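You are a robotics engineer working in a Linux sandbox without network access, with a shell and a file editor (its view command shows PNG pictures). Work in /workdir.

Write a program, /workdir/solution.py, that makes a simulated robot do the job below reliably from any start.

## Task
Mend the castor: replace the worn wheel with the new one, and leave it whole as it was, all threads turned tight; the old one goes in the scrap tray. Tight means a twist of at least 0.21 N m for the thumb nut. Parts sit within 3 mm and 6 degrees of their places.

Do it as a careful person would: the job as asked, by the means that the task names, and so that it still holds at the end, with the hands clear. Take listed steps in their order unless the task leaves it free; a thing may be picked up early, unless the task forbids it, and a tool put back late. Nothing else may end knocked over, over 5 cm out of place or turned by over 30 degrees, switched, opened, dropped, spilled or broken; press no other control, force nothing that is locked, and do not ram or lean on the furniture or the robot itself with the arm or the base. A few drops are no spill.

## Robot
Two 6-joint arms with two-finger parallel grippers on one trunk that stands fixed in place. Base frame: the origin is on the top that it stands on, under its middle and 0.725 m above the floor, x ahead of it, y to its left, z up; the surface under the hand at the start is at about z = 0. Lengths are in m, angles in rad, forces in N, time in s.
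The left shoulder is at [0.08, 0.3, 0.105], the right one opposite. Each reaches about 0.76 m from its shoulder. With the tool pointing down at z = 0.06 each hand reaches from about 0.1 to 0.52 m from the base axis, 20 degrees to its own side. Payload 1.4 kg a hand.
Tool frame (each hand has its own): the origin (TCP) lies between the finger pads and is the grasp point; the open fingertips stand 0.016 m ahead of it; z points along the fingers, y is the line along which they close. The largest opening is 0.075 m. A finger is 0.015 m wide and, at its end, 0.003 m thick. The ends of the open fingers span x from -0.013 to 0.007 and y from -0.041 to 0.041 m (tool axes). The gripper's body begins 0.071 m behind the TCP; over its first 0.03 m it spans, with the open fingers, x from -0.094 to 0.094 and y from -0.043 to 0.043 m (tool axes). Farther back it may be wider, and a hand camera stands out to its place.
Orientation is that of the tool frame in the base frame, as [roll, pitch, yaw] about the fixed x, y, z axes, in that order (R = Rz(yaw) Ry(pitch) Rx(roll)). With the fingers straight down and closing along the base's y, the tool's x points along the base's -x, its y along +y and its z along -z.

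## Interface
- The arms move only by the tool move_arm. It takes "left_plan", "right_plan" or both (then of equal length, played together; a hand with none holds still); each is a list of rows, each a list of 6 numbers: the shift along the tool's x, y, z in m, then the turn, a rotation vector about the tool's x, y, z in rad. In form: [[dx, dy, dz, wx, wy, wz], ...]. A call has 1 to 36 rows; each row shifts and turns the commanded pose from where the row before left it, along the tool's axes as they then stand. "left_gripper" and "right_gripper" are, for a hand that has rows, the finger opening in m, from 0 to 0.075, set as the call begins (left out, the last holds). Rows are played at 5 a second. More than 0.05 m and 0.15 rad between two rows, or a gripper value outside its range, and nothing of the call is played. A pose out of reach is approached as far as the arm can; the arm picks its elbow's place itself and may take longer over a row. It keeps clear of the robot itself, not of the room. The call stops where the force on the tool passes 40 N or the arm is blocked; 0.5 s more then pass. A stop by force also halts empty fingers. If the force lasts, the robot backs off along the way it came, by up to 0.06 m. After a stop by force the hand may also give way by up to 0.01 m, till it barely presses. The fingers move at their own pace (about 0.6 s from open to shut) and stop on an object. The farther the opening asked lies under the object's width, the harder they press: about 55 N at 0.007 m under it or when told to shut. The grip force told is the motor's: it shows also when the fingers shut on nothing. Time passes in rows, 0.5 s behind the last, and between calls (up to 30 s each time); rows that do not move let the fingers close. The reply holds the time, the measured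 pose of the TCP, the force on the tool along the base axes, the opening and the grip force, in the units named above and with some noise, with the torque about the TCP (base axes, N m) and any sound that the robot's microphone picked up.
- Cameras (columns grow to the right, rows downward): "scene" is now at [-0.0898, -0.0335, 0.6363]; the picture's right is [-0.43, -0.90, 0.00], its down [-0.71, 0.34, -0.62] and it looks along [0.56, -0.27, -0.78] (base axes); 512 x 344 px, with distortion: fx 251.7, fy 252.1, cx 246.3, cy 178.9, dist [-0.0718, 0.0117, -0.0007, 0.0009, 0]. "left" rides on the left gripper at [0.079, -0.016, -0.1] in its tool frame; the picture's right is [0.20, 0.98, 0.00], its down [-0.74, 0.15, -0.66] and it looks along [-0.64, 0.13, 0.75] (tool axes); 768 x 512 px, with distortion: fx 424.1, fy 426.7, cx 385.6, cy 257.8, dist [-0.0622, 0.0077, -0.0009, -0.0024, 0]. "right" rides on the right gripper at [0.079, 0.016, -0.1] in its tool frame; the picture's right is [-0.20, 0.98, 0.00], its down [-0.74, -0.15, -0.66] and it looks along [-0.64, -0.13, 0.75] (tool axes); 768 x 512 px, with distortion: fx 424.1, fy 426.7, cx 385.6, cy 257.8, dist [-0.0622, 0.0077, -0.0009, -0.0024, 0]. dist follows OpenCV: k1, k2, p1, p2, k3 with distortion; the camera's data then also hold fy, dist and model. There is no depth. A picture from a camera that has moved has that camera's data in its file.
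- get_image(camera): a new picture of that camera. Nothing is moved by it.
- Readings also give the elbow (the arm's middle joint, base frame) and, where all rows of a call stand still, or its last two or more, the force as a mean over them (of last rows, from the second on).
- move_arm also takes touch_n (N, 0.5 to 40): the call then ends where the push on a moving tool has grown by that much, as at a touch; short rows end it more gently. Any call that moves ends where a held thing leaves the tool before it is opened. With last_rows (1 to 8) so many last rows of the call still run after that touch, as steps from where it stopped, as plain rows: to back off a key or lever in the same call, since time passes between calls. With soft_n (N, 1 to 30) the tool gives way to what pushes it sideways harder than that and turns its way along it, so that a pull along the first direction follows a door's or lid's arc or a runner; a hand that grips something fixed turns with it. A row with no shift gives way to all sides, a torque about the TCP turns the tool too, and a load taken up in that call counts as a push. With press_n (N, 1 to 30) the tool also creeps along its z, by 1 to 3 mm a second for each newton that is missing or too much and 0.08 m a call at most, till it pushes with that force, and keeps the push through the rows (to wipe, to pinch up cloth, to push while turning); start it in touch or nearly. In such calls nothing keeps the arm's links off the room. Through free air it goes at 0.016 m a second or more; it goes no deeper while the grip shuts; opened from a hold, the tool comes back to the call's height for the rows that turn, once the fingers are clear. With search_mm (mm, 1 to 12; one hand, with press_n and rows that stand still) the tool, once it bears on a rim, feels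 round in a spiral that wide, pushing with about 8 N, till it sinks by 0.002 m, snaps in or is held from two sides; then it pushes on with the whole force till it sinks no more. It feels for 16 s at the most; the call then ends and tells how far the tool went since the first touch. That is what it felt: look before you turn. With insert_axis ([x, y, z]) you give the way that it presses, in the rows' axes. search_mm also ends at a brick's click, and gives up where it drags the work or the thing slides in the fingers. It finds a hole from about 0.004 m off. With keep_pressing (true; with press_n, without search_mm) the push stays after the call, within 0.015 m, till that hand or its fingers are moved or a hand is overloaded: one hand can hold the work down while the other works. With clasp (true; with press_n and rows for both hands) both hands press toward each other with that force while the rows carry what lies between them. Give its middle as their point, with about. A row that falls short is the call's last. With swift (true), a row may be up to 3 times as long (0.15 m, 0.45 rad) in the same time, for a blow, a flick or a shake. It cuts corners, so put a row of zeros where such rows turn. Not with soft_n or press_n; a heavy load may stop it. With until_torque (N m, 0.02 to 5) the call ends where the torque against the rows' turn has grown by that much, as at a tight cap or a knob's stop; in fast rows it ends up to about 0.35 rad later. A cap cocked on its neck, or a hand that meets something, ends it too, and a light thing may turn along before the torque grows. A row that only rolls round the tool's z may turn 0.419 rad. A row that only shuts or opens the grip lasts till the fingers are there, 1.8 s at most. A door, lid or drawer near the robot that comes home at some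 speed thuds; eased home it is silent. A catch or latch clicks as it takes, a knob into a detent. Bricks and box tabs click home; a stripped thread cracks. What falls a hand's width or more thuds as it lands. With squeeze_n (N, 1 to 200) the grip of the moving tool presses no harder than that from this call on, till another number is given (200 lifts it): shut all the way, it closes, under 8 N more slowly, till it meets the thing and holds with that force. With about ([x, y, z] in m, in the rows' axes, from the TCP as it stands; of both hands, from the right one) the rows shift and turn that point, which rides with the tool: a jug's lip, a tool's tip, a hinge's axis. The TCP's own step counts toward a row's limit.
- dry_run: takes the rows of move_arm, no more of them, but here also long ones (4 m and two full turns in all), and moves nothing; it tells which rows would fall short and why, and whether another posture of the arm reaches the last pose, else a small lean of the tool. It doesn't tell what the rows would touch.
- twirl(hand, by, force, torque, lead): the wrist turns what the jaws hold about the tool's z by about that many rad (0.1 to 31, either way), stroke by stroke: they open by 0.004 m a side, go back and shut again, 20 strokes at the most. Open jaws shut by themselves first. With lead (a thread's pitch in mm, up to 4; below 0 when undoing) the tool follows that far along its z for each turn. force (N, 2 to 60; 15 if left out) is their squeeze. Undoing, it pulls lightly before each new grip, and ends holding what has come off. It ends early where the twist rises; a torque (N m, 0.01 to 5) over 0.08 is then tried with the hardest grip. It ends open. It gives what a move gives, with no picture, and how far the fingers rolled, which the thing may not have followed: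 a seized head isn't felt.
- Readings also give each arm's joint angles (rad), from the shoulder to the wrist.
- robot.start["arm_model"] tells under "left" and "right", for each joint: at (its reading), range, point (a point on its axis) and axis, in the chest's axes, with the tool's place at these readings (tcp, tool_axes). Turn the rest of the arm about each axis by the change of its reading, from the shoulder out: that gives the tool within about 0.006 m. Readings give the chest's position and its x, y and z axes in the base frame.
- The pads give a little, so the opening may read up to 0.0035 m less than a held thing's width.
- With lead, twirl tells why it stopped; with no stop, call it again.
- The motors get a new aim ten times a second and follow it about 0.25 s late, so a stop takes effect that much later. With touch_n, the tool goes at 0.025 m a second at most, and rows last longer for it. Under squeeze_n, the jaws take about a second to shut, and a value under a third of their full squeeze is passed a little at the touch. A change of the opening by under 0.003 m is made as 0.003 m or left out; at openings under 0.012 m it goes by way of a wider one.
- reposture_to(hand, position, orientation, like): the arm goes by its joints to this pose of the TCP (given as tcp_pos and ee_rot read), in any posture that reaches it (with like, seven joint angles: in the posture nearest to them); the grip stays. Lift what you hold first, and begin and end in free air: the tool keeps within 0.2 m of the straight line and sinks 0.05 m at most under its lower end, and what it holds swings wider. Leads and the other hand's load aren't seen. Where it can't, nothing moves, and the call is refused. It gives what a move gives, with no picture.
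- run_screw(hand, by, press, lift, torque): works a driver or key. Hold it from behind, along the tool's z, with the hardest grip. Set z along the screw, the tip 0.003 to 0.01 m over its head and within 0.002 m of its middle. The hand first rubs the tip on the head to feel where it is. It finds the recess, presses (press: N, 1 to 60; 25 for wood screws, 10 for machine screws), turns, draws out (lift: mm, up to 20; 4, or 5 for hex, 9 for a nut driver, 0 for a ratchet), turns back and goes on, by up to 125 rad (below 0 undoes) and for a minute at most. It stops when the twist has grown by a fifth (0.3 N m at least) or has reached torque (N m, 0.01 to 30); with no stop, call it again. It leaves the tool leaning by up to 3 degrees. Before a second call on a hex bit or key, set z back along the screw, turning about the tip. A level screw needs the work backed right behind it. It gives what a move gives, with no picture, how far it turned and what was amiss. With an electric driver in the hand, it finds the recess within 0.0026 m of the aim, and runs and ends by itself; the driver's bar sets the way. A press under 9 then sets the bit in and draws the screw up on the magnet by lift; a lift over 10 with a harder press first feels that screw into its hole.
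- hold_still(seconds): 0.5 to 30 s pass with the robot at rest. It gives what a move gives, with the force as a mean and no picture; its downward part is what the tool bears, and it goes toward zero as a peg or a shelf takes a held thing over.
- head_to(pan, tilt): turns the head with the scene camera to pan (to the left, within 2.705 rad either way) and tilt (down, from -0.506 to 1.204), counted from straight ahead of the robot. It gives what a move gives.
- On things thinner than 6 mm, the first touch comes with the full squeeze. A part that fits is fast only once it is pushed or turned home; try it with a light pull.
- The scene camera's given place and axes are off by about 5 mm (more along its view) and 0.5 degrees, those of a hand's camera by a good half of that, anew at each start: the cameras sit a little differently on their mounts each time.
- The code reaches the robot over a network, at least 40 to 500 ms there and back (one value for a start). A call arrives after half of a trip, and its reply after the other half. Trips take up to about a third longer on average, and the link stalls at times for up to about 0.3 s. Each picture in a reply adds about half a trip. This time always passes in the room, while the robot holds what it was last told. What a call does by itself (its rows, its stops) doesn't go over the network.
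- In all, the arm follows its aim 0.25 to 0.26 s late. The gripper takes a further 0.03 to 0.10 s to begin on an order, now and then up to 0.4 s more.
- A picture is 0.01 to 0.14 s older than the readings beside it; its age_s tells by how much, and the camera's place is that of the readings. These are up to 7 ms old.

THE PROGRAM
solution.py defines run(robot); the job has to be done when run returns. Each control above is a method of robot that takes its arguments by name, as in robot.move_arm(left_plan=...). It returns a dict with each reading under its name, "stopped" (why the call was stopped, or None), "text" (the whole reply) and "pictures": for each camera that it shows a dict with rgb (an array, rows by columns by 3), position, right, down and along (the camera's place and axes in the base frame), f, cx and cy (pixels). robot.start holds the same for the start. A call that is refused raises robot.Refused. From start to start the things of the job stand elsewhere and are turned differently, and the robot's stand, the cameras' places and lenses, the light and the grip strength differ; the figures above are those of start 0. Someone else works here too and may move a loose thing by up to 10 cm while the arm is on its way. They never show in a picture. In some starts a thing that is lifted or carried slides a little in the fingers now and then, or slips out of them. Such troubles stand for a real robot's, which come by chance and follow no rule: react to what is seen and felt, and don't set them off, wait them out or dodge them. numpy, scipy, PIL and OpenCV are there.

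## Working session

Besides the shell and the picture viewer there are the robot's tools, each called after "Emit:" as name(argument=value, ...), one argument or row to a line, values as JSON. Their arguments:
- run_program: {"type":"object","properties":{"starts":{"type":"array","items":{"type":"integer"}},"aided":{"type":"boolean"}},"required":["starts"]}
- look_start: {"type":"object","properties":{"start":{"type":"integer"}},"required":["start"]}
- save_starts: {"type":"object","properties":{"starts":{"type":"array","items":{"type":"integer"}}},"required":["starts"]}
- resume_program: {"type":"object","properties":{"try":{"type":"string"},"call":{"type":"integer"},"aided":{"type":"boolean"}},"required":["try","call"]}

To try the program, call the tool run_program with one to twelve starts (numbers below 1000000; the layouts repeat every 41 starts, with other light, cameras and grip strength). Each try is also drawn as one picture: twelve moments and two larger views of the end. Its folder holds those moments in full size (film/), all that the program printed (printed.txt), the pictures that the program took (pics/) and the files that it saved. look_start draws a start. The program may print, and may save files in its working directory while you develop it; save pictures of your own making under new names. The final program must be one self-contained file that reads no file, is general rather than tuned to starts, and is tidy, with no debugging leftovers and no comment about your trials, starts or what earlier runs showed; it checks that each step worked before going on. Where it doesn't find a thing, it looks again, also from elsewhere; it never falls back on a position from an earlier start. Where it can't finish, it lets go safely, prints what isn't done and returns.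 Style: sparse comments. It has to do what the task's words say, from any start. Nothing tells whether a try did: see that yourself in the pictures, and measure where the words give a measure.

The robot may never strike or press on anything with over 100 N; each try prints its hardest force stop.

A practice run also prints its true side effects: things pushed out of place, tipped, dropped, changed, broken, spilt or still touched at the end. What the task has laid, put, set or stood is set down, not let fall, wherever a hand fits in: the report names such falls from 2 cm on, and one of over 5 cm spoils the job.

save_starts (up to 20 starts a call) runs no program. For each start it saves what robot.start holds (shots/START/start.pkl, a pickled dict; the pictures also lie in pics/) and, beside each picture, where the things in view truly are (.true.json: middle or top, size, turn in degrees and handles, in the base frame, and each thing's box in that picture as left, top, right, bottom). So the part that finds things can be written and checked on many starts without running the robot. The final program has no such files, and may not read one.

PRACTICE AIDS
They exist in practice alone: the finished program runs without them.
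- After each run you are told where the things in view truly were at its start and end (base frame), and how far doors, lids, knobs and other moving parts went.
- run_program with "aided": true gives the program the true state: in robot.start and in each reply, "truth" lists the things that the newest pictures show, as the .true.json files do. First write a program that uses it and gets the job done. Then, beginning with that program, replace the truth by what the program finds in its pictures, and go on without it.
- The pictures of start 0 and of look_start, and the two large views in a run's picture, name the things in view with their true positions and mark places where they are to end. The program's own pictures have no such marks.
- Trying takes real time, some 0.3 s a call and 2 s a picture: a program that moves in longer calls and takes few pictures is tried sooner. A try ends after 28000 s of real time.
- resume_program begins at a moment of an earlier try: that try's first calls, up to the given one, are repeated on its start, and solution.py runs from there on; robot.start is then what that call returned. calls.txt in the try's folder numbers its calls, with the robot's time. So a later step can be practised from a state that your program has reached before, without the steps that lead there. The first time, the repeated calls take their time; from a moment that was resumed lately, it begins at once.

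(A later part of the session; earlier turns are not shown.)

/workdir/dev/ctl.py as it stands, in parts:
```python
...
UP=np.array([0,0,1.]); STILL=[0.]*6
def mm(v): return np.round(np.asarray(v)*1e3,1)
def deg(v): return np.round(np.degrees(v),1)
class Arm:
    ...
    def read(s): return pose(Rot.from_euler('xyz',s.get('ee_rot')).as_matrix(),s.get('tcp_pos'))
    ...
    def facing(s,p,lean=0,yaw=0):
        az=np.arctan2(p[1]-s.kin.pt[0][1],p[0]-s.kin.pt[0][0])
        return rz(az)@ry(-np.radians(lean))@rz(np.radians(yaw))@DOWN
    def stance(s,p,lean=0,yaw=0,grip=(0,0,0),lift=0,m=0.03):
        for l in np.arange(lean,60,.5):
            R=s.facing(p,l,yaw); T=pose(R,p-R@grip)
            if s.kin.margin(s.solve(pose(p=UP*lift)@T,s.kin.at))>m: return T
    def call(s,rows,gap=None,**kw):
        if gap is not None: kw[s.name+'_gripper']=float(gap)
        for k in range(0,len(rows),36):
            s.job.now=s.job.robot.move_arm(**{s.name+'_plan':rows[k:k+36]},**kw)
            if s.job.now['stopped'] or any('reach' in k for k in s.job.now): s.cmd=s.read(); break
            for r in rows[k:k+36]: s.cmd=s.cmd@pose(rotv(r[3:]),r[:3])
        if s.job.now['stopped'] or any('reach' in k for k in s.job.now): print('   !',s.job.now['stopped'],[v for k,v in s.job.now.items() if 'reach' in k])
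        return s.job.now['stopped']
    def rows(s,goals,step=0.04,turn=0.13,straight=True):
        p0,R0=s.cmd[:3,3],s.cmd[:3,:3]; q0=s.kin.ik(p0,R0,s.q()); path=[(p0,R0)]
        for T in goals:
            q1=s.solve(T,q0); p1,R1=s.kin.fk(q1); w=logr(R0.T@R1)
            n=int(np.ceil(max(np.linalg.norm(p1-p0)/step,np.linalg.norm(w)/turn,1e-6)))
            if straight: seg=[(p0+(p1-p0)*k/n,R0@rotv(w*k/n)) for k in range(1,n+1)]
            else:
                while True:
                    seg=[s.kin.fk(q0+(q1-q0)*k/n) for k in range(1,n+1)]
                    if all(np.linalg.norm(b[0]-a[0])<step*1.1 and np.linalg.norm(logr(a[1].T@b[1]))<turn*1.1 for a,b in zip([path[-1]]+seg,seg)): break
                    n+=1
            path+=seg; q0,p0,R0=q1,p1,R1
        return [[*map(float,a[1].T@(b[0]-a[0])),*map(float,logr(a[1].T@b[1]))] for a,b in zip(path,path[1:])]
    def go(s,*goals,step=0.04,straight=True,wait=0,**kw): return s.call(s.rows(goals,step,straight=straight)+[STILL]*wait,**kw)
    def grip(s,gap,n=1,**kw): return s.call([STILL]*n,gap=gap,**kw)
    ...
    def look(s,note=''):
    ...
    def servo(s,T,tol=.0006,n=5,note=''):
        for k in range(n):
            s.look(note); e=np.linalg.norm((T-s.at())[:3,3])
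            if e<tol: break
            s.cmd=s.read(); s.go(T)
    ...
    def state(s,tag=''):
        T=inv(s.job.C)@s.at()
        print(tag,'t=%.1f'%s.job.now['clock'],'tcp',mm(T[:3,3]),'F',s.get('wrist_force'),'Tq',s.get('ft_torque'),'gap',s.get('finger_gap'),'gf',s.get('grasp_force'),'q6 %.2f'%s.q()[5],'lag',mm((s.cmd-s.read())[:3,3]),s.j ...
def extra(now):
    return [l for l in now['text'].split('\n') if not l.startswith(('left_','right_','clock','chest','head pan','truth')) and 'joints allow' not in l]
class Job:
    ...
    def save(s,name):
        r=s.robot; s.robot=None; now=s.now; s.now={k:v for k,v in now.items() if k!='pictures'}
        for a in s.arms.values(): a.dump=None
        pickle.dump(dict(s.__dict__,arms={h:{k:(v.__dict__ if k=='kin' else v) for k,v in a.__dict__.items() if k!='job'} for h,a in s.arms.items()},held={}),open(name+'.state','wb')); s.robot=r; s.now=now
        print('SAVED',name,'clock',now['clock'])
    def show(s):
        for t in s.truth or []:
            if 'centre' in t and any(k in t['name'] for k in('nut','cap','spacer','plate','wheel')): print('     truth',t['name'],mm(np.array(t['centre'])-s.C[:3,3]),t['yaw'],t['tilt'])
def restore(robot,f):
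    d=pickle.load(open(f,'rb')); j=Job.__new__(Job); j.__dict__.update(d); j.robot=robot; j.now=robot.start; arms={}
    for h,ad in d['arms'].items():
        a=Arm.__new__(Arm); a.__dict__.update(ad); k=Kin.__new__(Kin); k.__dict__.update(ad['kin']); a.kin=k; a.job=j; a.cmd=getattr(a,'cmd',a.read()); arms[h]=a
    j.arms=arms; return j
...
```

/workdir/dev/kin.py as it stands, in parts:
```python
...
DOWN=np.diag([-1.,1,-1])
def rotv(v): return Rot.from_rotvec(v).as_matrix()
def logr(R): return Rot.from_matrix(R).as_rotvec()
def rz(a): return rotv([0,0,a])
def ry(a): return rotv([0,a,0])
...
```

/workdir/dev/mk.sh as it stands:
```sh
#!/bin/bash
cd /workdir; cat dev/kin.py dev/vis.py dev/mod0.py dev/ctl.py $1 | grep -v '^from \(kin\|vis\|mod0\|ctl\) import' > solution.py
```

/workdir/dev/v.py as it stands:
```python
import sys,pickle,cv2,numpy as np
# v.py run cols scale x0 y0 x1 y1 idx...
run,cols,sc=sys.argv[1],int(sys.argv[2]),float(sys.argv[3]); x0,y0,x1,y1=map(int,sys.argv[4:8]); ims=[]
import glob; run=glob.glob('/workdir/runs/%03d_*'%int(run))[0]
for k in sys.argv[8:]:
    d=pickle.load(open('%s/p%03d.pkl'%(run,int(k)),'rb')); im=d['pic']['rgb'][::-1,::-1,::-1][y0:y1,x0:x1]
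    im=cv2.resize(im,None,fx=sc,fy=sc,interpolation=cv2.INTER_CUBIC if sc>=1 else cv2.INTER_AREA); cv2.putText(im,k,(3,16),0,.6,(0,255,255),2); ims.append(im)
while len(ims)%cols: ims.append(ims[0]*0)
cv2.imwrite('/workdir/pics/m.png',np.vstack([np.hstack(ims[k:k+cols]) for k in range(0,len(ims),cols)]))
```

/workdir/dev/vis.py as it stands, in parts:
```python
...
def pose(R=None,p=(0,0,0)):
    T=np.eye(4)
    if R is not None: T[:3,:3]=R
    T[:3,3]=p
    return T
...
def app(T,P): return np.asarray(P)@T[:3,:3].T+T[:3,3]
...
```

Emit:
resume_program(
  try="007_start0",
  call=129,
  aided=true,
)

```text
start 0: the program ran to its end; ended at 376 s after 73 calls; force stops 0; side effects: none; picture: runs/008_start0/film.png
truly, at the start (base frame, m): new wheel middle [0.308, 0.042, 0.031], turned 170.0 degrees; side plate middle [0.3, -0.159, 0.099], turned -90.0 degrees; thumb nut middle [0.3, -0.203, 0.111], turned -90.0 degrees; thumb nut middle [0.3, -0.115, 0.111], turned -90.0 degrees; yellow axle cap middle [0.3, -0.115, 0.126], turned -90.0 degrees; worn wheel middle [0.3, -0.115, 0.059], turned -90.0 degrees; castor fork in its holder middle [0.3, -0.178, 0.068], turned -90.0 degrees; scrap tray middle [0.31, -0.45, 0.023], turned -90.0 degrees; repair board middle [0.32, -0.115, 0.005], turned -90.0 degrees; castor leaflet middle [0.572, -0.118, 0.133], turned -93.0 degrees; yut throwing stick middle [0.43, 0.582, 0.046], turned -90.0 degrees; yut throwing stick middle [0.43, 0.614, 0.046], turned -90.0 degrees; game tray middle [0.43, 0.63, 0.05], turned -180.0 degrees; new year envelope middle [0.65, 0.65, 0.036], its own corners [[0.597, 0.564, 0.035], [0.687, 0.556, 0.035], [0.703, 0.736, 0.035], [0.613, 0.744, 0.035]], 100%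 lying open
truly, at the end (base frame, m): new wheel middle [0.308, 0.042, 0.031], turned 170.0 degrees; side plate middle [0.3, -0.159, 0.099], turned -90.0 degrees; thumb nut middle [0.389, -0.183, 0.016], turned 178.0 degrees; thumb nut middle [0.395, -0.223, 0.016], turned 2.0 degrees; yellow axle cap middle [0.24, -0.325, 0.017], turned -133.0 degrees; worn wheel middle [0.3, -0.115, 0.059], turned -90.0 degrees; scrap tray top [0.31, -0.45, 0.013], turned -90.0 degrees; castor fork in its holder middle [0.3, -0.178, 0.068], turned -90.0 degrees; repair board middle [0.32, -0.115, 0.005], turned -90.0 degrees; castor leaflet middle [0.572, -0.118, 0.133], turned -93.0 degrees; yut throwing stick middle [0.43, 0.582, 0.046], turned -90.0 degrees; scrap tray middle [0.31, -0.45, 0.023], turned -90.0 degrees; yut throwing stick middle [0.43, 0.614, 0.046], turned -90.0 degrees; game tray middle [0.43, 0.63, 0.05], turned -180.0 degrees; new year envelope middle [0.65, 0.65, 0.036], its own corners [[0.597, 0.564, 0.035], [0.687, 0.556, 0.035], [0.703, 0.736, 0.035], [0.613, 0.744, 0.035]], 100% lying open
4 131.5] F [3.1, 0.2, 4.8] Tq [-0.09, 0.05, -0.06] gap 0.0274 gf 22.4 q6 -1.63 lag [-2.6  2.3 -2.1]  []
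back t=347.8 tcp [  0.8   4.5 130.6] F [2.9, 2.4, 1.6] Tq [-0.04, 0.02, 0.03] gap 0.0423 gf 0.1 q6 1.56 lag [-0.8 -4.5 -1.4]  []
turn t=355.5 tcp [  3.3  -2.8 132.2] F [0.5, -3.2, -0.4] Tq [0.04, -0.02, -0.03] gap 0.0288 gf 21.0 q6 -1.63 lag [-3.3  2.8 -2.1]  []
look 209  score 0.60 n 473 innov [ 0.2 -0.3 -0.3] [ 0.  -0.2  0. ] sd [0.2 0.2 0.3] at [  3.5  -3.1 132. ]
     truth new wheel [  8. 157.  31.] 170.0 0
     truth side plate [  0. -44.  99.] -90.0 0
     truth thumb nut [ 90. -72.  16.] -179.0 0
     truth thumb nut [  0.   0. 118.] 126.0 1
     truth yellow axle cap [ -60. -210.   17.] -133.0 0
     truth worn wheel [ 0.  0. 59.] -90.0 0
off t=357.6 tcp [  6.5   1.3 158.4] F [-2.3, -4.1, -3.3] Tq [-0.03, -0.08, 0.05] gap 0.0288 gf 21.7 q6 -1.61 lag [-3.  -4.4 -1.1]  []
look 210 nut held score 0.61 n 483 innov [-0.9  1.7 -0.9] [ 0.3 -0.   0.2] sd [0.2 0.3 0.4] at [  5.6   3.  157.5]
look 211 park score 0.75 n 137 innov [-0.4  0.5  0.4] [0.5 0.3 0.2] sd [0.4 0.8 0.8] at [  89.4 -108.    40.6]
   ! stopped in row 5 (right hand): the force on the tool changed by as much as was asked; the commanded pose now lies on the row's line, as far along as the tool got []
down t=365.5 tcp [  89.1 -107.4   29.7] F [0.7, 0.4, 1.4] Tq [0.0, 0.0, 0.01] gap 0.0288 gf 20.9 q6 -0.04 lag [0. 0. 0.] stopped in row 5 (right hand): the force on the tool changed by as much as was asked; the commanded pose now lies on the row's line, as far along as the tool got ["stopped in row 5 (right hand): the force on the tool changed by as much as was asked; the commanded pose now lies on the row's line, as far along as the tool got"]
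look 212 parked score 0.80 n 124 innov [ 0.4 -0.3  0.2] [ 0.2 -0.1 -0.1] sd [0.5 0.9 1.3] at [  90.4 -110.2   40.8]
     truth new wheel [  8. 157.  31.] 170.0 0
     truth side plate [  0. -44.  99.] -90.0 0
     truth thumb nut [ 89. -68.  16.] 178.0 0
     truth thumb nut [  95. -108.   16.] 2.0 0
     truth yellow axle cap [ -60. -210.   17.] -133.0 0
     truth worn wheel [ 0.  0. 59.] -90.0 0
look 213 studs score 0.73 n 705 innov [ 0.2 -0.2  0.5] [ 0.1 -0.  -0.2] sd [0.1 0.1 0.2] at [-20.7 -42.7 146.9]
look 214 studs score 0.69 n 757 innov [ 0.3  0.2 -0.2] [-0.  -0.1 -0.2] sd [0.1 0.1 0.2] at [-20.4 -41.3 148.2]
look 215 studs score 0.72 n 519 innov [-0.1 -0.2 -0.4] [-0.  -0.1 -0.1] sd [0.1 0.3 0.3] at [-20.6 -42.5 147.9]
SAVED nuts clock 376.3
```

```bash
cd /workdir; grep -v -E "truth (new|side|worn|yellow)" runs/008_start0/printed.txt | cut -c1-170 | head -44
```

```text
off t=159.9 tcp [ -3.3 -89.9 151.8] F [-2.1, -2.0, -3.0] Tq [0.09, 0.0, -0.01] gap 0.0271 gf 26.0 q6 -1.85 lag [ 1.1  3.1 -1.2]  []
look 200 nut held score 0.67 n 740 innov [ 0.3 -1.  -0.1] [ 0.  -0.1 -0.3] sd [0.1 0.2 0.2] at [ -3.1 -90.9 151.7]
look 201 park score 0.73 n 183 innov [ 0.1 -0.8 -1.4] [-0.1  0.3  0.1] sd [0.2 0.6 0.8] at [ 93.  -70.3  39.3]
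   ! stopped in row 5 (right hand): the force on the tool changed by as much as was asked; the commanded pose now lies on the row's line, as far along as the tool got []
down t=167.2 tcp [ 92.2 -69.4  32.3] F [-3.1, -1.7, -1.6] Tq [0.01, 0.0, 0.0] gap 0.0271 gf 26.3 q6 -0.08 lag [0. 0. 0.] stopped in row 5 (right hand): the force on the t
look 202 parked score 0.70 n 203 innov [ 0.9 -1.7 -0.7] [-0.1 -0.  -0.2] sd [0.1 0.6 0.7] at [ 89.4 -63.6  39.9]
     truth thumb nut [ 90. -73.  16.] -179.0 0
     truth thumb nut [  0.  -1. 111.] -90.0 0
look 203  score 0.67 n 589 innov [ 0.7  0.5 -0.5] [0.  0.  0.1] sd [0.1 0.2 0.2] at [  0.    0.4 148.2]
   ! None ['row 5 (row 5: joint 6 at its end (1 is at the shoulder); short by 0.004 m and 0.122 rad)']
look 204  score 0.63 n 729 innov [ 0.4 -0.2  0.2] [ 0.  -0.1 -0.1] sd [0.2 0.2 0.3] at [ 11.9  17.4 149.1]
look 205  score 0.70 n 565 innov [ 0.2  0.3 -1. ] [-0.2 -0.  -0.1] sd [0.2 0.2 0.3] at [  1.1   1.6 151.5]
look 206  score 0.64 n 491 innov [-1.   0.9 -0.3] [-0.1 -0.1  0.3] sd [0.2 0.1 0.3] at [  1.3   1.  122.1]
back t=185.9 tcp [  1.    0.3 121.9] F [3.5, 1.7, 1.0] Tq [-0.02, 0.0, 0.06] gap 0.0421 gf 0.0 q6 1.55 lag [-1.  -0.3 -0.5]  []
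turn t=193.9 tcp [  0.1   0.6 123.1] F [2.0, 2.6, 2.5] Tq [0.02, -0.17, -0.06] gap 0.0274 gf 26.5 q6 -1.63 lag [-0.2 -0.5 -0.9]  []
back t=200.5 tcp [  1.2   0.7 122.9] F [3.1, 2.5, 1.5] Tq [-0.01, -0.02, 0.02] gap 0.0423 gf 0.1 q6 1.55 lag [-1.2 -0.7 -0.8]  []
turn t=208.4 tcp [  0.6  -0.1 124.5] F [0.0, 1.8, 3.0] Tq [0.12, -0.23, -0.06] gap 0.0288 gf 26.1 q6 -1.63 lag [-0.7  0.2 -1.6]  []
back t=215.4 tcp [ -0.3   1.3 123.5] F [3.3, 3.0, 1.7] Tq [-0.06, -0.01, 0.05] gap 0.0419 gf 0.0 q6 1.56 lag [ 0.3 -1.3 -0.7]  []
turn t=223.1 tcp [  0.6   0.1 125.3] F [2.1, 0.7, 0.5] Tq [0.12, -0.08, -0.1] gap 0.0281 gf 25.3 q6 -1.63 lag [-0.7  0.  -1.7]  []
back t=229.8 tcp [  1.    2.1 124.9] F [4.6, 2.4, 1.6] Tq [-0.07, 0.02, 0.03] gap 0.0421 gf 0.0 q6 1.55 lag [-1.  -2.1 -1.4]  []
turn t=238.0 tcp [  1.6  -0.9 126. ] F [3.0, 2.3, 6.3] Tq [-0.09, 0.18, -0.06] gap 0.0271 gf 26.2 q6 -1.64 lag [-1.7  1.  -1.7]  []
look 207  score 0.63 n 455 innov [-0.4 -0.5 -0.2] [-0.1 -0.1 -0.2] sd [0.1 0.1 0.3] at [  1.2  -1.5 125.8]
     truth thumb nut [ 90. -73.  16.] -179.0 0
     truth thumb nut [  0.  -1. 113.] -22.0 0
back t=245.0 tcp [  0.9   3.1 125.3] F [5.3, 1.1, 1.3] Tq [0.0, 0.03, 0.05] gap 0.0421 gf 0.0 q6 1.56 lag [-0.9 -3.1 -1. ]  []
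turn t=252.9 tcp [  1.3  -1.2 126.6] F [0.9, 0.9, 0.6] Tq [0.06, -0.14, -0.03] gap 0.0292 gf 27.0 q6 -1.63 lag [-1.4  1.3 -1.5]  []
back t=259.6 tcp [ -0.6   1.9 126.4] F [3.3, 1.1, 1.2] Tq [-0.02, 0.04, 0.07] gap 0.0421 gf 0.1 q6 1.56 lag [ 0.6 -1.9 -1.4]  []
turn t=267.7 tcp [  1.8  -1.4 128.1] F [2.0, 0.5, 4.8] Tq [-0.15, 0.17, -0.06] gap 0.0274 gf 23.3 q6 -1.63 lag [-1.9  1.5 -2.3]  []
back t=274.4 tcp [  0.    2.9 127. ] F [3.2, 2.6, 1.0] Tq [-0.03, 0.01, 0.03] gap 0.0423 gf 0.0 q6 1.56 lag [-0.  -2.9 -1.3]  []
turn t=282.5 tcp [  1.6  -1.7 129. ] F [3.4, 1.9, 3.0] Tq [-0.03, 0.07, -0.07] gap 0.0288 gf 25.9 q6 -1.63 lag [-1.8  1.8 -2.5]  []
back t=289.2 tcp [ -0.4   4.7 128. ] F [2.3, 1.7, 2.0] Tq [-0.02, 0.0, 0.06] gap 0.0419 gf 0.0 q6 1.57 lag [ 0.5 -4.7 -1.6]  []
turn t=297.0 tcp [  2.5  -1.9 130. ] F [0.9, -4.8, 0.0] Tq [0.02, 0.02, -0.08] gap 0.0283 gf 24.5 q6 -1.62 lag [-2.7  2.1 -2.8]  []
look 208  score 0.59 n 471 innov [ 0.9 -1.6 -0.4] [-0.2 -0.2 -0.1] sd [0.1 0.2 0.3] at [  3.4  -3.6 129.6]
     truth thumb nut [ 90. -73.  16.] -179.0 0
     truth thumb nut [  0.  -1. 116.] 58.0 0
back t=304.0 tcp [  0.2   5.5 128.5] F [2.5, 1.4, 0.4] Tq [-0.07, 0.01, 0.02] gap 0.0423 gf 0.1 q6 1.57 lag [-0.2 -5.5 -1.5]  []
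turn t=311.8 tcp [  4.3  -4.6 131. ] F [6.1, -1.2, -0.5] Tq [0.13, 0.03, -0.04] gap 0.0274 gf 24.6 q6 -1.62 lag [-4.4  4.5 -3. ]  []
back t=318.6 tcp [ -0.3   4.4 129. ] F [1.0, 1.6, 1.5] Tq [-0.06, 0.02, 0.04] gap 0.0423 gf 0.0 q6 1.57 lag [ 0.3 -4.5 -1.2]  []
turn t=326.6 tcp [  3.5  -3.3 131.2] F [4.7, -0.5, 1.1] Tq [-0.06, 0.05, -0.04] gap 0.0292 gf 20.5 q6 -1.63 lag [-3.5  3.2 -2.5]  []
back t=333.2 tcp [  1.8   4.8 129.6] F [4.1, 2.3, 2.6] Tq [-0.06, 0.02, 0.04] gap 0.0423 gf 0.0 q6 1.56 lag [-1.8 -4.9 -1.1]  []
turn t=341.1 tcp [  2.6  -2.4 131.5] F [3.1, 0.2, 4.8] Tq [-0.09, 0.05, -0.06] gap 0.0274 gf 22.4 q6 -1.63 lag [-2.6  2.3 -2.1]  []
back t=347.8 tcp [  0.8   4.5 130.6] F [2.9, 2.4, 1.6] Tq [-0.04, 0.02, 0.03] gap 0.0423 gf 0.1 q6 1.56 lag [-0.8 -4.5 -1.4]  []
turn t=355.5 tcp [  3.3  -2.8 132.2] F [0.5, -3.2, -0.4] Tq [0.04, -0.02, -0.03] gap 0.0288 gf 21.0 q6 -1.63 lag [-3.3  2.8 -2.1]  []
look 209  score 0.60 n 473 innov [ 0.2 -0.3 -0.3] [ 0.  -0.2  0. ] sd [0.2 0.2 0.3] at [  3.5  -3.1 132. ]
```

```bash
cd /workdir; python3 dev/v.py 8 3 1 130 130 642 512 200 210 212 213 214 215; cat > dev/e4.py <<'E'
def run(robot):
    j=Job(robot); a=j.arms['right']
    a.go(a.stance(np.array([.3,-.3,.1])),straight=False); T0=a.read(); print('lag',mm((a.cmd-a.read())[:3,3]))
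    for rep in range(2):
        a.call([[.0,.02,0,0,0,.14]]*4); print('lag',mm((a.cmd-a.read())[:3,3]),deg(logr(a.cmd[:3,:3]@a.read()[:3,:3].T)))
        a.go(T0); print('lag',mm((a.cmd-a.read())[:3,3]),deg(logr(a.cmd[:3,:3]@a.read()[:3,:3].T)))
    for rep in range(2):
        a.call([[.00014,.00004,0,0,0,0]]*36); print('tiny lag',mm((a.cmd-a.read())[:3,3]))
    a.go(T0); print('lag',mm((a.cmd-a.read())[:3,3]))
    for rep in range(12): a.call([STILL])
    print('still lag',mm((a.cmd-a.read())[:3,3]))
    for rep in range(4):
        a.call([[0,0,0,0,0,.13]]*12);a.call([[0,0,0,0,0,-.13]]*24); a.call([[0,0,0,0,0,.13]]*12); print('roll lag',mm((a.cmd-a.read())[:3,3]))
    for rep in range(4):
        a.call([[0,0.0003,0,0,0,.13]]*12);a.call([[0,-0.0003,0,0,0,-.13]]*24); a.call([[0,0.0003,0,0,0,.13]]*12); print('ecc lag',mm((a.cmd-a.read())[:3,3]))
E
dev/mk.sh dev/e4.py
```

```text
(no output)
```

View /workdir/pics/m.png

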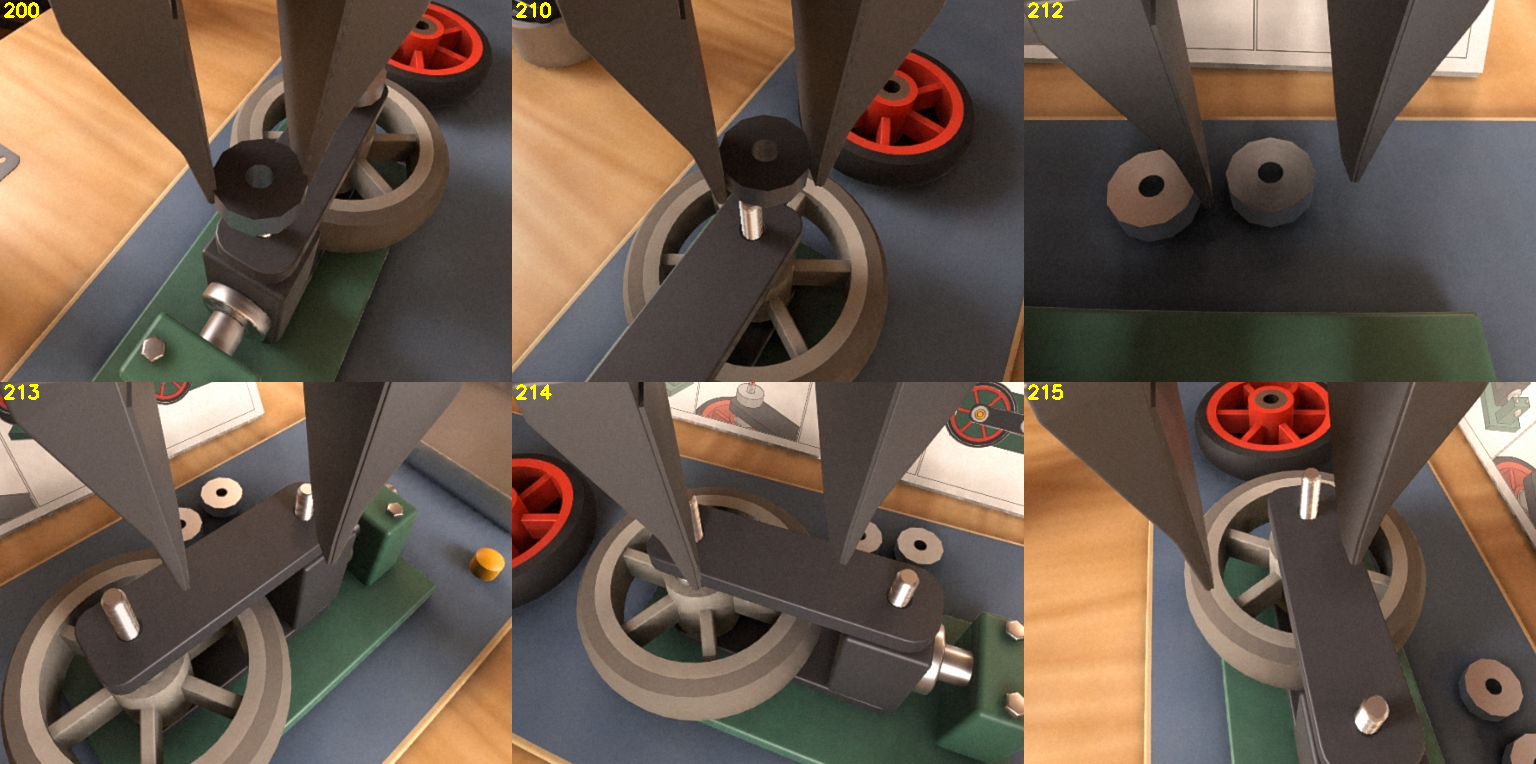

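Emit:
run_program(
  starts=[0],
  aided=true,
)

```text
start 0: the program ran to its end; ended at 125 s after 44 calls; force stops 0; side effects: none; picture: runs/009_start0/film.png
truly, at the start (base frame, m): new wheel middle [0.308, 0.042, 0.031], turned 170.0 degrees; side plate middle [0.3, -0.159, 0.099], turned -90.0 degrees; thumb nut middle [0.3, -0.203, 0.111], turned -90.0 degrees; thumb nut middle [0.3, -0.115, 0.111], turned -90.0 degrees; yellow axle cap middle [0.3, -0.115, 0.126], turned -90.0 degrees; worn wheel middle [0.3, -0.115, 0.059], turned -90.0 degrees; castor fork in its holder middle [0.3, -0.178, 0.068], turned -90.0 degrees; scrap tray middle [0.31, -0.45, 0.023], turned -90.0 degrees; repair board middle [0.32, -0.115, 0.005], turned -90.0 degrees; castor leaflet middle [0.572, -0.118, 0.133], turned -93.0 degrees; yut throwing stick middle [0.43, 0.582, 0.046], turned -90.0 degrees; yut throwing stick middle [0.43, 0.614, 0.046], turned -90.0 degrees; game tray middle [0.43, 0.63, 0.05], turned -180.0 degrees; new year envelope middle [0.65, 0.65, 0.036], its own corners [[0.597, 0.564, 0.035], [0.687, 0.556, 0.035], [0.703, 0.736, 0.035], [0.613, 0.744, 0.035]], 100% lying open
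truly, at the end (base frame, m): new wheel middle [0.308, 0.042, 0.031], turned 170.0 degrees; side plate middle [0.3, -0.159, 0.099], turned -90.0 degrees; thumb nut middle [0.3, -0.203, 0.111], turned -90.0 degrees; thumb nut middle [0.3, -0.115, 0.111], turned -90.0 degrees; yellow axle cap middle [0.3, -0.115, 0.126], turned -90.0 degrees; worn wheel middle [0.3, -0.115, 0.059], turned -90.0 degrees; scrap tray top [0.31, -0.45, 0.013], turned -90.0 degrees; castor fork in its holder middle [0.3, -0.177, 0.068], turned -90.0 degrees; scrap tray middle [0.31, -0.45, 0.023], turned -90.0 degrees; repair board middle [0.32, -0.115, 0.005], turned -90.0 degrees; yut throwing stick middle [0.43, 0.582, 0.046], turned -90.0 degrees; castor leaflet middle [0.572, -0.118, 0.133], turned -93.0 degrees; yut throwing stick middle [0.43, 0.614, 0.046], turned -90.0 degrees; game tray middle [0.43, 0.63, 0.05], turned -180.0 degrees; new year envelope middle [0.65, 0.65, 0.036], its own corners [[0.597, 0.564, 0.035], [0.687, 0.556, 0.035], [0.703, 0.736, 0.035], [0.613, 0.744, 0.035]], 100% lying open
lag [ 2.3 -0.2  3.7]
lag [25.3 33.  -4.2] [ 8.3 -5.2 -3.6]
lag [0.2 2.  1.6] [ 0.5 -0.2  0.3]
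lag [22.9 33.  -5.8] [ 8.7 -4.7 -3.8]
lag [ 0.8  0.3 -0.8] [ 0.2 -0.3  0.1]
tiny lag [-1.5  1.9 -0.6]
tiny lag [-3.7  3.7  0.1]
lag [-1.7  3.9 -0.3]
still lag [-2.1  4.  -0.5]
roll lag [-2.4  2.4  0.1]
roll lag [-3.6  3.6  0.5]
roll lag [-3.7  2.5 -0.4]
roll lag [-2.4  3.5 -0. ]
ecc lag [-2.9  3.5  0.2]
ecc lag [-3.6  3.6 -0.8]
ecc lag [-2.8  3.9 -0.6]
ecc lag [-1.8  2.6 -0.1]
```

```bash
cd /workdir; tail -1 runs/008_start0/calls.txt; python3 - <<'E'
s=open('dev/ctl.py').read()
s=s.replace("""        return [[*map(float,a[1].T@(b[0]-a[0])),*map(float,logr(a[1].T@b[1]))] for a,b in zip(path,path[1:])]
""","""        T=s.cmd; out=[]
        for p,R in path[1:]:
            d=np.round(T[:3,:3].T@(p-T[:3,3]),4); w=np.round(logr(T[:3,:3].T@R),3); T=T@pose(rotv(w),d); out.append([*map(float,d),*map(float,w)])
        return out
""")
s=s.replace("""    def stance(s,p,lean=0,yaw=0,grip=(0,0,0),lift=0,m=0.03):
        for l in np.arange(lean,60,.5):
            R=s.facing(p,l,yaw);""","""    def stance(s,p,lean=0,yaw=0,grip=(0,0,0),lift=0,m=0.03,head=None):
        for l in np.arange(lean,60,.5):
            R=s.facing(p,l,yaw) if head is None else rz(np.radians(head))@ry(-np.radians(l))@DOWN;""")
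s=s.replace("print('   !',s.job.now['stopped'],","print('   !',(s.job.now['stopped'] or '')[:70],")
s=s.replace("s.job.now['stopped'] or '',extra(s.job.now))","extra(s.job.now))").replace("('left_','right_','clock',","('stopped','left_','right_','clock',")
s=s.replace("a.cmd=getattr(a,'cmd',a.read());","a.cmd=a.read();")
s=s.replace("def show(s):","def show(s,keys=('nut','cap','spacer','plate','wheel')):").replace("for k in('nut','cap','spacer','plate','wheel'))","for k in keys)")
s+='''
def lean_of(T): return np.degrees(np.arccos(-T[2,2]))
def up(T,d): return pose(p=UP*d)@T
'''
open('dev/ctl.py','w').write(s)
E
cat > dev/e5.py <<'E'
def run(robot):
    j=restore(robot,'/workdir/runs/008_start0/nuts.state'); j.n=300; a=j.arms['right']; P=lambda *v:app(j.C,np.array(v)/1e3)
    def take(G,gap,lift,name,sq=25):
        a.go(up(G,max(.015,.152-G[2,3])),gap=gap,straight=False); a.go(up(G,.015)); a.servo(up(G,.015),n=2,note='over '+name); a.go(G,step=.005); a.look('at '+name); a.state('at')
        a.grip(0,2,squeeze_n=sq); a.state('shut'); a.look('shut'); j.parts.discard(name)
        for k in range(3):
            a.go(up(G,lift*(k+1)/3),step=.005); a.state('lift'); a.look('lift '+name); j.show([name])
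    def put(D,gap,name,high=.16):
        H=D.copy(); H[2,3]=high; a.go(H,straight=False); a.go(up(D,.012)); a.look('park '+name)
        a.go(up(D,-.002),step=.004); a.state('down'); a.grip(gap); a.go(up(D,.02)); a.look('parked '+name); j.show([name]); a.go(H); a.look('parked high')
    g=np.array([-.0005,0,.011])
    G=a.stance(P(0,-44,99.5),head=90,grip=g,lift=.04); print(lean_of(G)); take(G,.048,.036,'plate')
    put(a.stance(P(-135,-44,4.5),head=90,grip=g,lean=lean_of(G)),.048,'plate',.15)
    for yaw in(-60,0,60):
        a.go(a.stance(P(-20,-44,150),yaw=yaw),straight=False); a.look('no plate')
    G=a.stance(P(0,0,87.5),grip=g,lift=.055); print(lean_of(G)); take(G,.036,.05,'spacer',15)
    put(a.stance(P(-125,60,6.5),grip=g,lean=lean_of(G)),.036,'spacer',.15)
    for yaw in(-60,0,60):
        a.go(a.stance(P(-20,-20,150),yaw=yaw),straight=False); a.look('no spacer')
    G=a.stance(P(0,0,76),grip=g,lift=.102,lean=12); print(lean_of(G)); take(G,.05,.099,'wheel',40)
    put(a.stance(P(10,-335,13+39),grip=g,lean=lean_of(G)),.05,'wheel',.185)
    for x,y,z,yaw,lean in[(-20,-44,150,-60,0),(-20,-44,150,0,0),(-20,-44,150,60,0),(0,0,185,0,12),(-50,-40,150,-30,25),(-60,-90,120,-30,10),(-70,0,110,-50,10),(-40,-20,150,100,0),(-20,-20,150,-100,0)]:
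        a.go(a.stance(P(x,y,z),yaw=yaw,lean=lean),straight=False); a.look('bare')
    for x,y,z,yaw,lean in[(-20,140,150,0,0),(-20,140,110,-40,0),(8,157,90,0,10),(8,157,80,60,0),(8,157,80,-60,0)]:
        a.go(a.stance(P(x,y,z),yaw=yaw,lean=lean),straight=False,gap=.06); a.look('new')
    j.save('bare')
E
dev/mk.sh dev/e5.py
```

```text
202 376.4 s get_image
```

Emit:
resume_program(
  try="008_start0",
  call=202,
  aided=true,
)

```text
start 0: the program crashed; ended at 422 s after 47 calls; force stops 0; side effects: castor spacer is still touched; picture: runs/010_start0/film.png
truly, at the start (base frame, m): new wheel middle [0.308, 0.042, 0.031], turned 170.0 degrees; side plate middle [0.3, -0.159, 0.099], turned -90.0 degrees; thumb nut middle [0.3, -0.203, 0.111], turned -90.0 degrees; thumb nut middle [0.3, -0.115, 0.111], turned -90.0 degrees; yellow axle cap middle [0.3, -0.115, 0.126], turned -90.0 degrees; worn wheel middle [0.3, -0.115, 0.059], turned -90.0 degrees; castor fork in its holder middle [0.3, -0.178, 0.068], turned -90.0 degrees; scrap tray middle [0.31, -0.45, 0.023], turned -90.0 degrees; repair board middle [0.32, -0.115, 0.005], turned -90.0 degrees; castor leaflet middle [0.572, -0.118, 0.133], turned -93.0 degrees; yut throwing stick middle [0.43, 0.582, 0.046], turned -90.0 degrees; yut throwing stick middle [0.43, 0.614, 0.046], turned -90.0 degrees; game tray middle [0.43, 0.63, 0.05], turned -180.0 degrees; new year envelope middle [0.65, 0.65, 0.036], its own corners [[0.597, 0.564, 0.035], [0.687, 0.556, 0.035], [0.703, 0.736, 0.035], [0.613, 0.744, 0.035]], 100% lying open
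truly, at the end (base frame, m): new wheel middle [0.308, 0.042, 0.031], turned 170.0 degrees; white spacer middle [0.302, -0.114, 0.139], turned -90.0 degrees; side plate middle [0.164, -0.158, 0.005], turned -90.0 degrees; thumb nut middle [0.389, -0.183, 0.016], turned 178.0 degrees; thumb nut middle [0.395, -0.223, 0.016], turned 2.0 degrees; yellow axle cap middle [0.24, -0.325, 0.017], turned -133.0 degrees; worn wheel middle [0.3, -0.115, 0.059], turned -90.0 degrees; castor fork in its holder middle [0.3, -0.178, 0.068], turned -90.0 degrees; repair board middle [0.32, -0.115, 0.005], turned -90.0 degrees; castor leaflet middle [0.572, -0.118, 0.133], turned -93.0 degrees; yut throwing stick middle [0.43, 0.582, 0.046], turned -90.0 degrees; yut throwing stick middle [0.43, 0.614, 0.046], turned -90.0 degrees; game tray middle [0.43, 0.63, 0.05], turned -180.0 degrees; scrap tray middle [0.31, -0.45, 0.023], turned -90.0 degrees; new year envelope middle [0.65, 0.65, 0.036], its own corners [[0.597, 0.564, 0.035], [0.687, 0.556, 0.035], [0.703, 0.736, 0.035], [0.613, 0.744, 0.035]], 100% lying open
3 -0.2] [-0.2 -0.1 -0.3] sd [0.1 0.1 0.2] at [-18.4 -45.  148.9]
look 312 no plate score 0.70 n 502 innov [-0.4 -0.7 -0.6] [-0.   0.1 -0.3] sd [0.1 0.3 0.3] at [-18.2 -44.3 148.3]
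solution.py:416: RuntimeWarning: invalid value encountered in arccos
  def lean_of(T): return np.degrees(np.arccos(-T[2,2]))
nan
look 313 over spacer score 0.63 n 531 innov [-0.9  0.8 -1. ] [-0.   0.1  0.3] sd [0.1 0.1 0.2] at [ -0.7  -1.  109.5]
look 314 over spacer score 0.64 n 519 innov [ 0.9 -0.9 -0.1] [ 0.2 -0.1 -0.2] sd [0.1 0.1 0.2] at [  1.1   0.3 113.7]
look 315 at spacer score 0.60 n 530 innov [-0.4  0.1 -0.1] [-0.  -0.   0.1] sd [0.2 0.1 0.2] at [ -1.3  -0.6 100.5]
at t=414.5 tcp [ -1.3  -0.6 100.6] F [1.0, 1.2, 1.3] Tq [-0.01, 0.03, 0.05] gap 0.0363 gf 0.0 q6 -0.07 lag [ 0.5  0.4 -2.2] []
shut t=416.9 tcp [-0.6 -0.4 99.4] F [-0.7, -0.8, -0.1] Tq [0.02, -0.03, 0.02] gap 0.0209 gf 15.5 q6 -0.07 lag [-0.2  0.2 -1. ] []
look 316 shut score 0.62 n 502 innov [ 0.3 -0.1 -0.4] [ 0.  -0.1 -0. ] sd [0.2 0.1 0.2] at [-0.3 -0.6 99. ]
lift t=418.6 tcp [ -0.4   0.1 116.1] F [1.6, 0.4, -1.1] Tq [-0.02, 0.02, 0.03] gap 0.0209 gf 15.3 q6 -0.07 lag [ 0.1 -0.4 -0.9] []
look 317 lift spacer score 0.65 n 517 innov [ 0.4 -0.1 -0.5] [ 0.1 -0.  -0. ] sd [0.1 0.1 0.2] at [  0.    0.1 115.6]
     truth white spacer [  1.   0. 104.] -90.0 0
lift t=420.4 tcp [  1.2   0.8 133.5] F [-3.3, -2.4, -1.6] Tq [0.01, -0.02, 0.0] gap 0.0209 gf 15.0 q6 -0.07 lag [-1.6 -1.1 -1.7] []
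look 318 lift spacer score 0.65 n 505 innov [-0.1  0.2 -0.1] [ 0.1 -0.1  0. ] sd [0.2 0.1 0.3] at [  1.1   1.  133.4]
     truth white spacer [  2.   1. 122.] -90.0 0
lift t=422.0 tcp [  0.7   0.9 151.2] F [-2.7, -2.4, -2.4] Tq [-0.02, -0.03, 0.0] gap 0.0209 gf 15.1 q6 -0.07 lag [-1.1 -1.2 -2.6] []
look 319 lift spacer score 0.64 n 507 innov [ 0.1  0.5 -0.3] [ 0.1 -0.1  0.1] sd [0.2 0.2 0.3] at [  0.9   1.3 150.8]
     truth white spacer [  2.   1. 139.] -90.0 0
Traceback (most recent call last):
  File "solution.py", line 434, in run
    put(a.stance(P(-125,60,6.5),grip=g,lean=lean_of(G)),.036,'spacer',.15)
        ~~~~~~~~^^^^^^^^^^^^^^^^^^^^^^^^^^^^^^^^^^^^^^^
  File "solution.py", line 327, in stance
    for l in np.arange(lean,60,.5):
             ~~~~~~~~~^^^^^^^^^^^^
ValueError: arange: cannot compute length
```

```bash
cd /workdir; cat runs/010_start0/printed.txt | cut -c1-170 | head -56 | sed 's/ n [0-9]* innov/ innov/; s/sd \[[^]]*\]//'
```

```text
0.0
look 300 over plate score 0.66 innov [-0.3  0.4 -0.1] [-0.1 -0.1  0.2]  at [ -0.1 -43.4 127.4]
look 301 over plate score 0.67 innov [ 0.   0.5 -0.3] [ 0.  -0.   0.1]  at [ -1.1 -45.1 124.2]
look 302 at plate score 0.68 innov [ 0.1 -0.  -0. ] [ 0.1 -0.1  0. ]  at [  1.7 -44.7 111.5]
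at t=382.1 tcp [  1.7 -44.7 111.5] F [-0.4, 0.1, 1.7] Tq [-0.04, 0.02, -0.01] gap 0.0478 gf 0.1 q6 -0.99 lag [-1.6  0.1 -1. ] []
shut t=384.2 tcp [  0.8 -44.5 109.9] F [-3.3, -2.3, -0.6] Tq [0.0, -0.09, 0.0] gap 0.0334 gf 21.7 q6 -0.99 lag [-0.7 -0.1  0.6] []
look 303 shut score 0.67 innov [-0.5  0.4 -0.5] [ 0.1 -0.2 -0. ]  at [  0.3 -44.1 109.5]
lift t=385.7 tcp [  0.4 -44.6 119.9] F [-1.2, -0.3, -2.7] Tq [-0.01, -0.06, 0.04] gap 0.0334 gf 21.1 q6 -0.99 lag [-0.4  0.1  2.7] []
look 304 lift plate score 0.48 innov [ 0.   0.4 -0.6] [0.1 0.  0.1]  at [  0.4 -44.3 119.3]
     truth side plate [  1. -44. 108.] -90.0 0
lift t=387.6 tcp [  0.1 -44.3 132.6] F [-0.4, -0.6, -3.5] Tq [0.03, -0.05, 0.02] gap 0.0334 gf 21.0 q6 -0.99 lag [-0.1 -0.2  2. ] []
look 305 lift plate score 0.47 innov [ 0.3 -0.  -0.4] [ 0.1 -0.  -0. ]  at [  0.4 -44.3 132.2]
     truth side plate [  1. -44. 121.] -90.0 0
lift t=389.6 tcp [  1.1 -44.1 145.1] F [-2.0, -1.4, -1.7] Tq [-0.01, -0.03, 0.01] gap 0.0334 gf 21.0 q6 -0.99 lag [-1.1 -0.3  1.5] []
look 306 lift plate score 0.44 innov [-0.2  0.3 -0.2] [ 0.1 -0.1  0. ]  at [  0.9 -43.8 144.9]
     truth side plate [  2. -43. 134.] -90.0 0
look 307 park plate score 0.70 innov [0.6 4.2 0.3] [0.3 1.2 0.3]  at [-131.7  -37.3   26.3]
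down t=395.0 tcp [-135.9  -42.5   17.1] F [-2.8, 3.6, 23.5] Tq [0.05, -0.43, 0.12] gap 0.0334 gf 21.4 q6 -0.60 lag [ 0.8 -1.9 -3.5] []
look 308 parked plate score 0.68 innov [ 0.8  1.4 -3.3] [-0.   0.7  0.5]  at [-133.8  -42.1   30.2]
     truth side plate [-136.  -43.    5.] -90.0 0
look 309 parked high score 0.67 innov [ 0.9 -0.6 -0.7] [-0.4 -0.4 -0.5]  at [-131.9  -41.   147.8]
look 310 no plate score 0.69 innov [-1.   0.1  0.2] [-0.1  0.1  0.2]  at [-20.6 -44.8 150.1]
look 311 no plate score 0.68 innov [ 0.4 -0.3 -0.2] [-0.2 -0.1 -0.3]  at [-18.4 -45.  148.9]
look 312 no plate score 0.70 innov [-0.4 -0.7 -0.6] [-0.   0.1 -0.3]  at [-18.2 -44.3 148.3]
solution.py:416: RuntimeWarning: invalid value encountered in arccos
  def lean_of(T): return np.degrees(np.arccos(-T[2,2]))
nan
look 313 over spacer score 0.63 innov [-0.9  0.8 -1. ] [-0.   0.1  0.3]  at [ -0.7  -1.  109.5]
look 314 over spacer score 0.64 innov [ 0.9 -0.9 -0.1] [ 0.2 -0.1 -0.2]  at [  1.1   0.3 113.7]
look 315 at spacer score 0.60 innov [-0.4  0.1 -0.1] [-0.  -0.   0.1]  at [ -1.3  -0.6 100.5]
at t=414.5 tcp [ -1.3  -0.6 100.6] F [1.0, 1.2, 1.3] Tq [-0.01, 0.03, 0.05] gap 0.0363 gf 0.0 q6 -0.07 lag [ 0.5  0.4 -2.2] []
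shut t=416.9 tcp [-0.6 -0.4 99.4] F [-0.7, -0.8, -0.1] Tq [0.02, -0.03, 0.02] gap 0.0209 gf 15.5 q6 -0.07 lag [-0.2  0.2 -1. ] []
look 316 shut score 0.62 innov [ 0.3 -0.1 -0.4] [ 0.  -0.1 -0. ]  at [-0.3 -0.6 99. ]
lift t=418.6 tcp [ -0.4   0.1 116.1] F [1.6, 0.4, -1.1] Tq [-0.02, 0.02, 0.03] gap 0.0209 gf 15.3 q6 -0.07 lag [ 0.1 -0.4 -0.9] []
look 317 lift spacer score 0.65 innov [ 0.4 -0.1 -0.5] [ 0.1 -0.  -0. ]  at [  0.    0.1 115.6]
     truth white spacer [  1.   0. 104.] -90.0 0
lift t=420.4 tcp [  1.2   0.8 133.5] F [-3.3, -2.4, -1.6] Tq [0.01, -0.02, 0.0] gap 0.0209 gf 15.0 q6 -0.07 lag [-1.6 -1.1 -1.7] []
look 318 lift spacer score 0.65 innov [-0.1  0.2 -0.1] [ 0.1 -0.1  0. ]  at [  1.1   1.  133.4]
     truth white spacer [  2.   1. 122.] -90.0 0
lift t=422.0 tcp [  0.7   0.9 151.2] F [-2.7, -2.4, -2.4] Tq [-0.02, -0.03, 0.0] gap 0.0209 gf 15.1 q6 -0.07 lag [-1.1 -1.2 -2.6] []
look 319 lift spacer score 0.64 innov [ 0.1  0.5 -0.3] [ 0.1 -0.1  0.1]  at [  0.9   1.3 150.8]
     truth white spacer [  2.   1. 139.] -90.0 0
Traceback (most recent call last):
  File "solution.py", line 434, in run
    put(a.stance(P(-125,60,6.5),grip=g,lean=lean_of(G)),.036,'spacer',.15)
        ~~~~~~~~^^^^^^^^^^^^^^^^^^^^^^^^^^^^^^^^^^^^^^^
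  File "solution.py", line 327, in stance
    for l in np.arange(lean,60,.5):
             ~~~~~~~~~^^^^^^^^^^^^
ValueError: arange: cannot compute length
```

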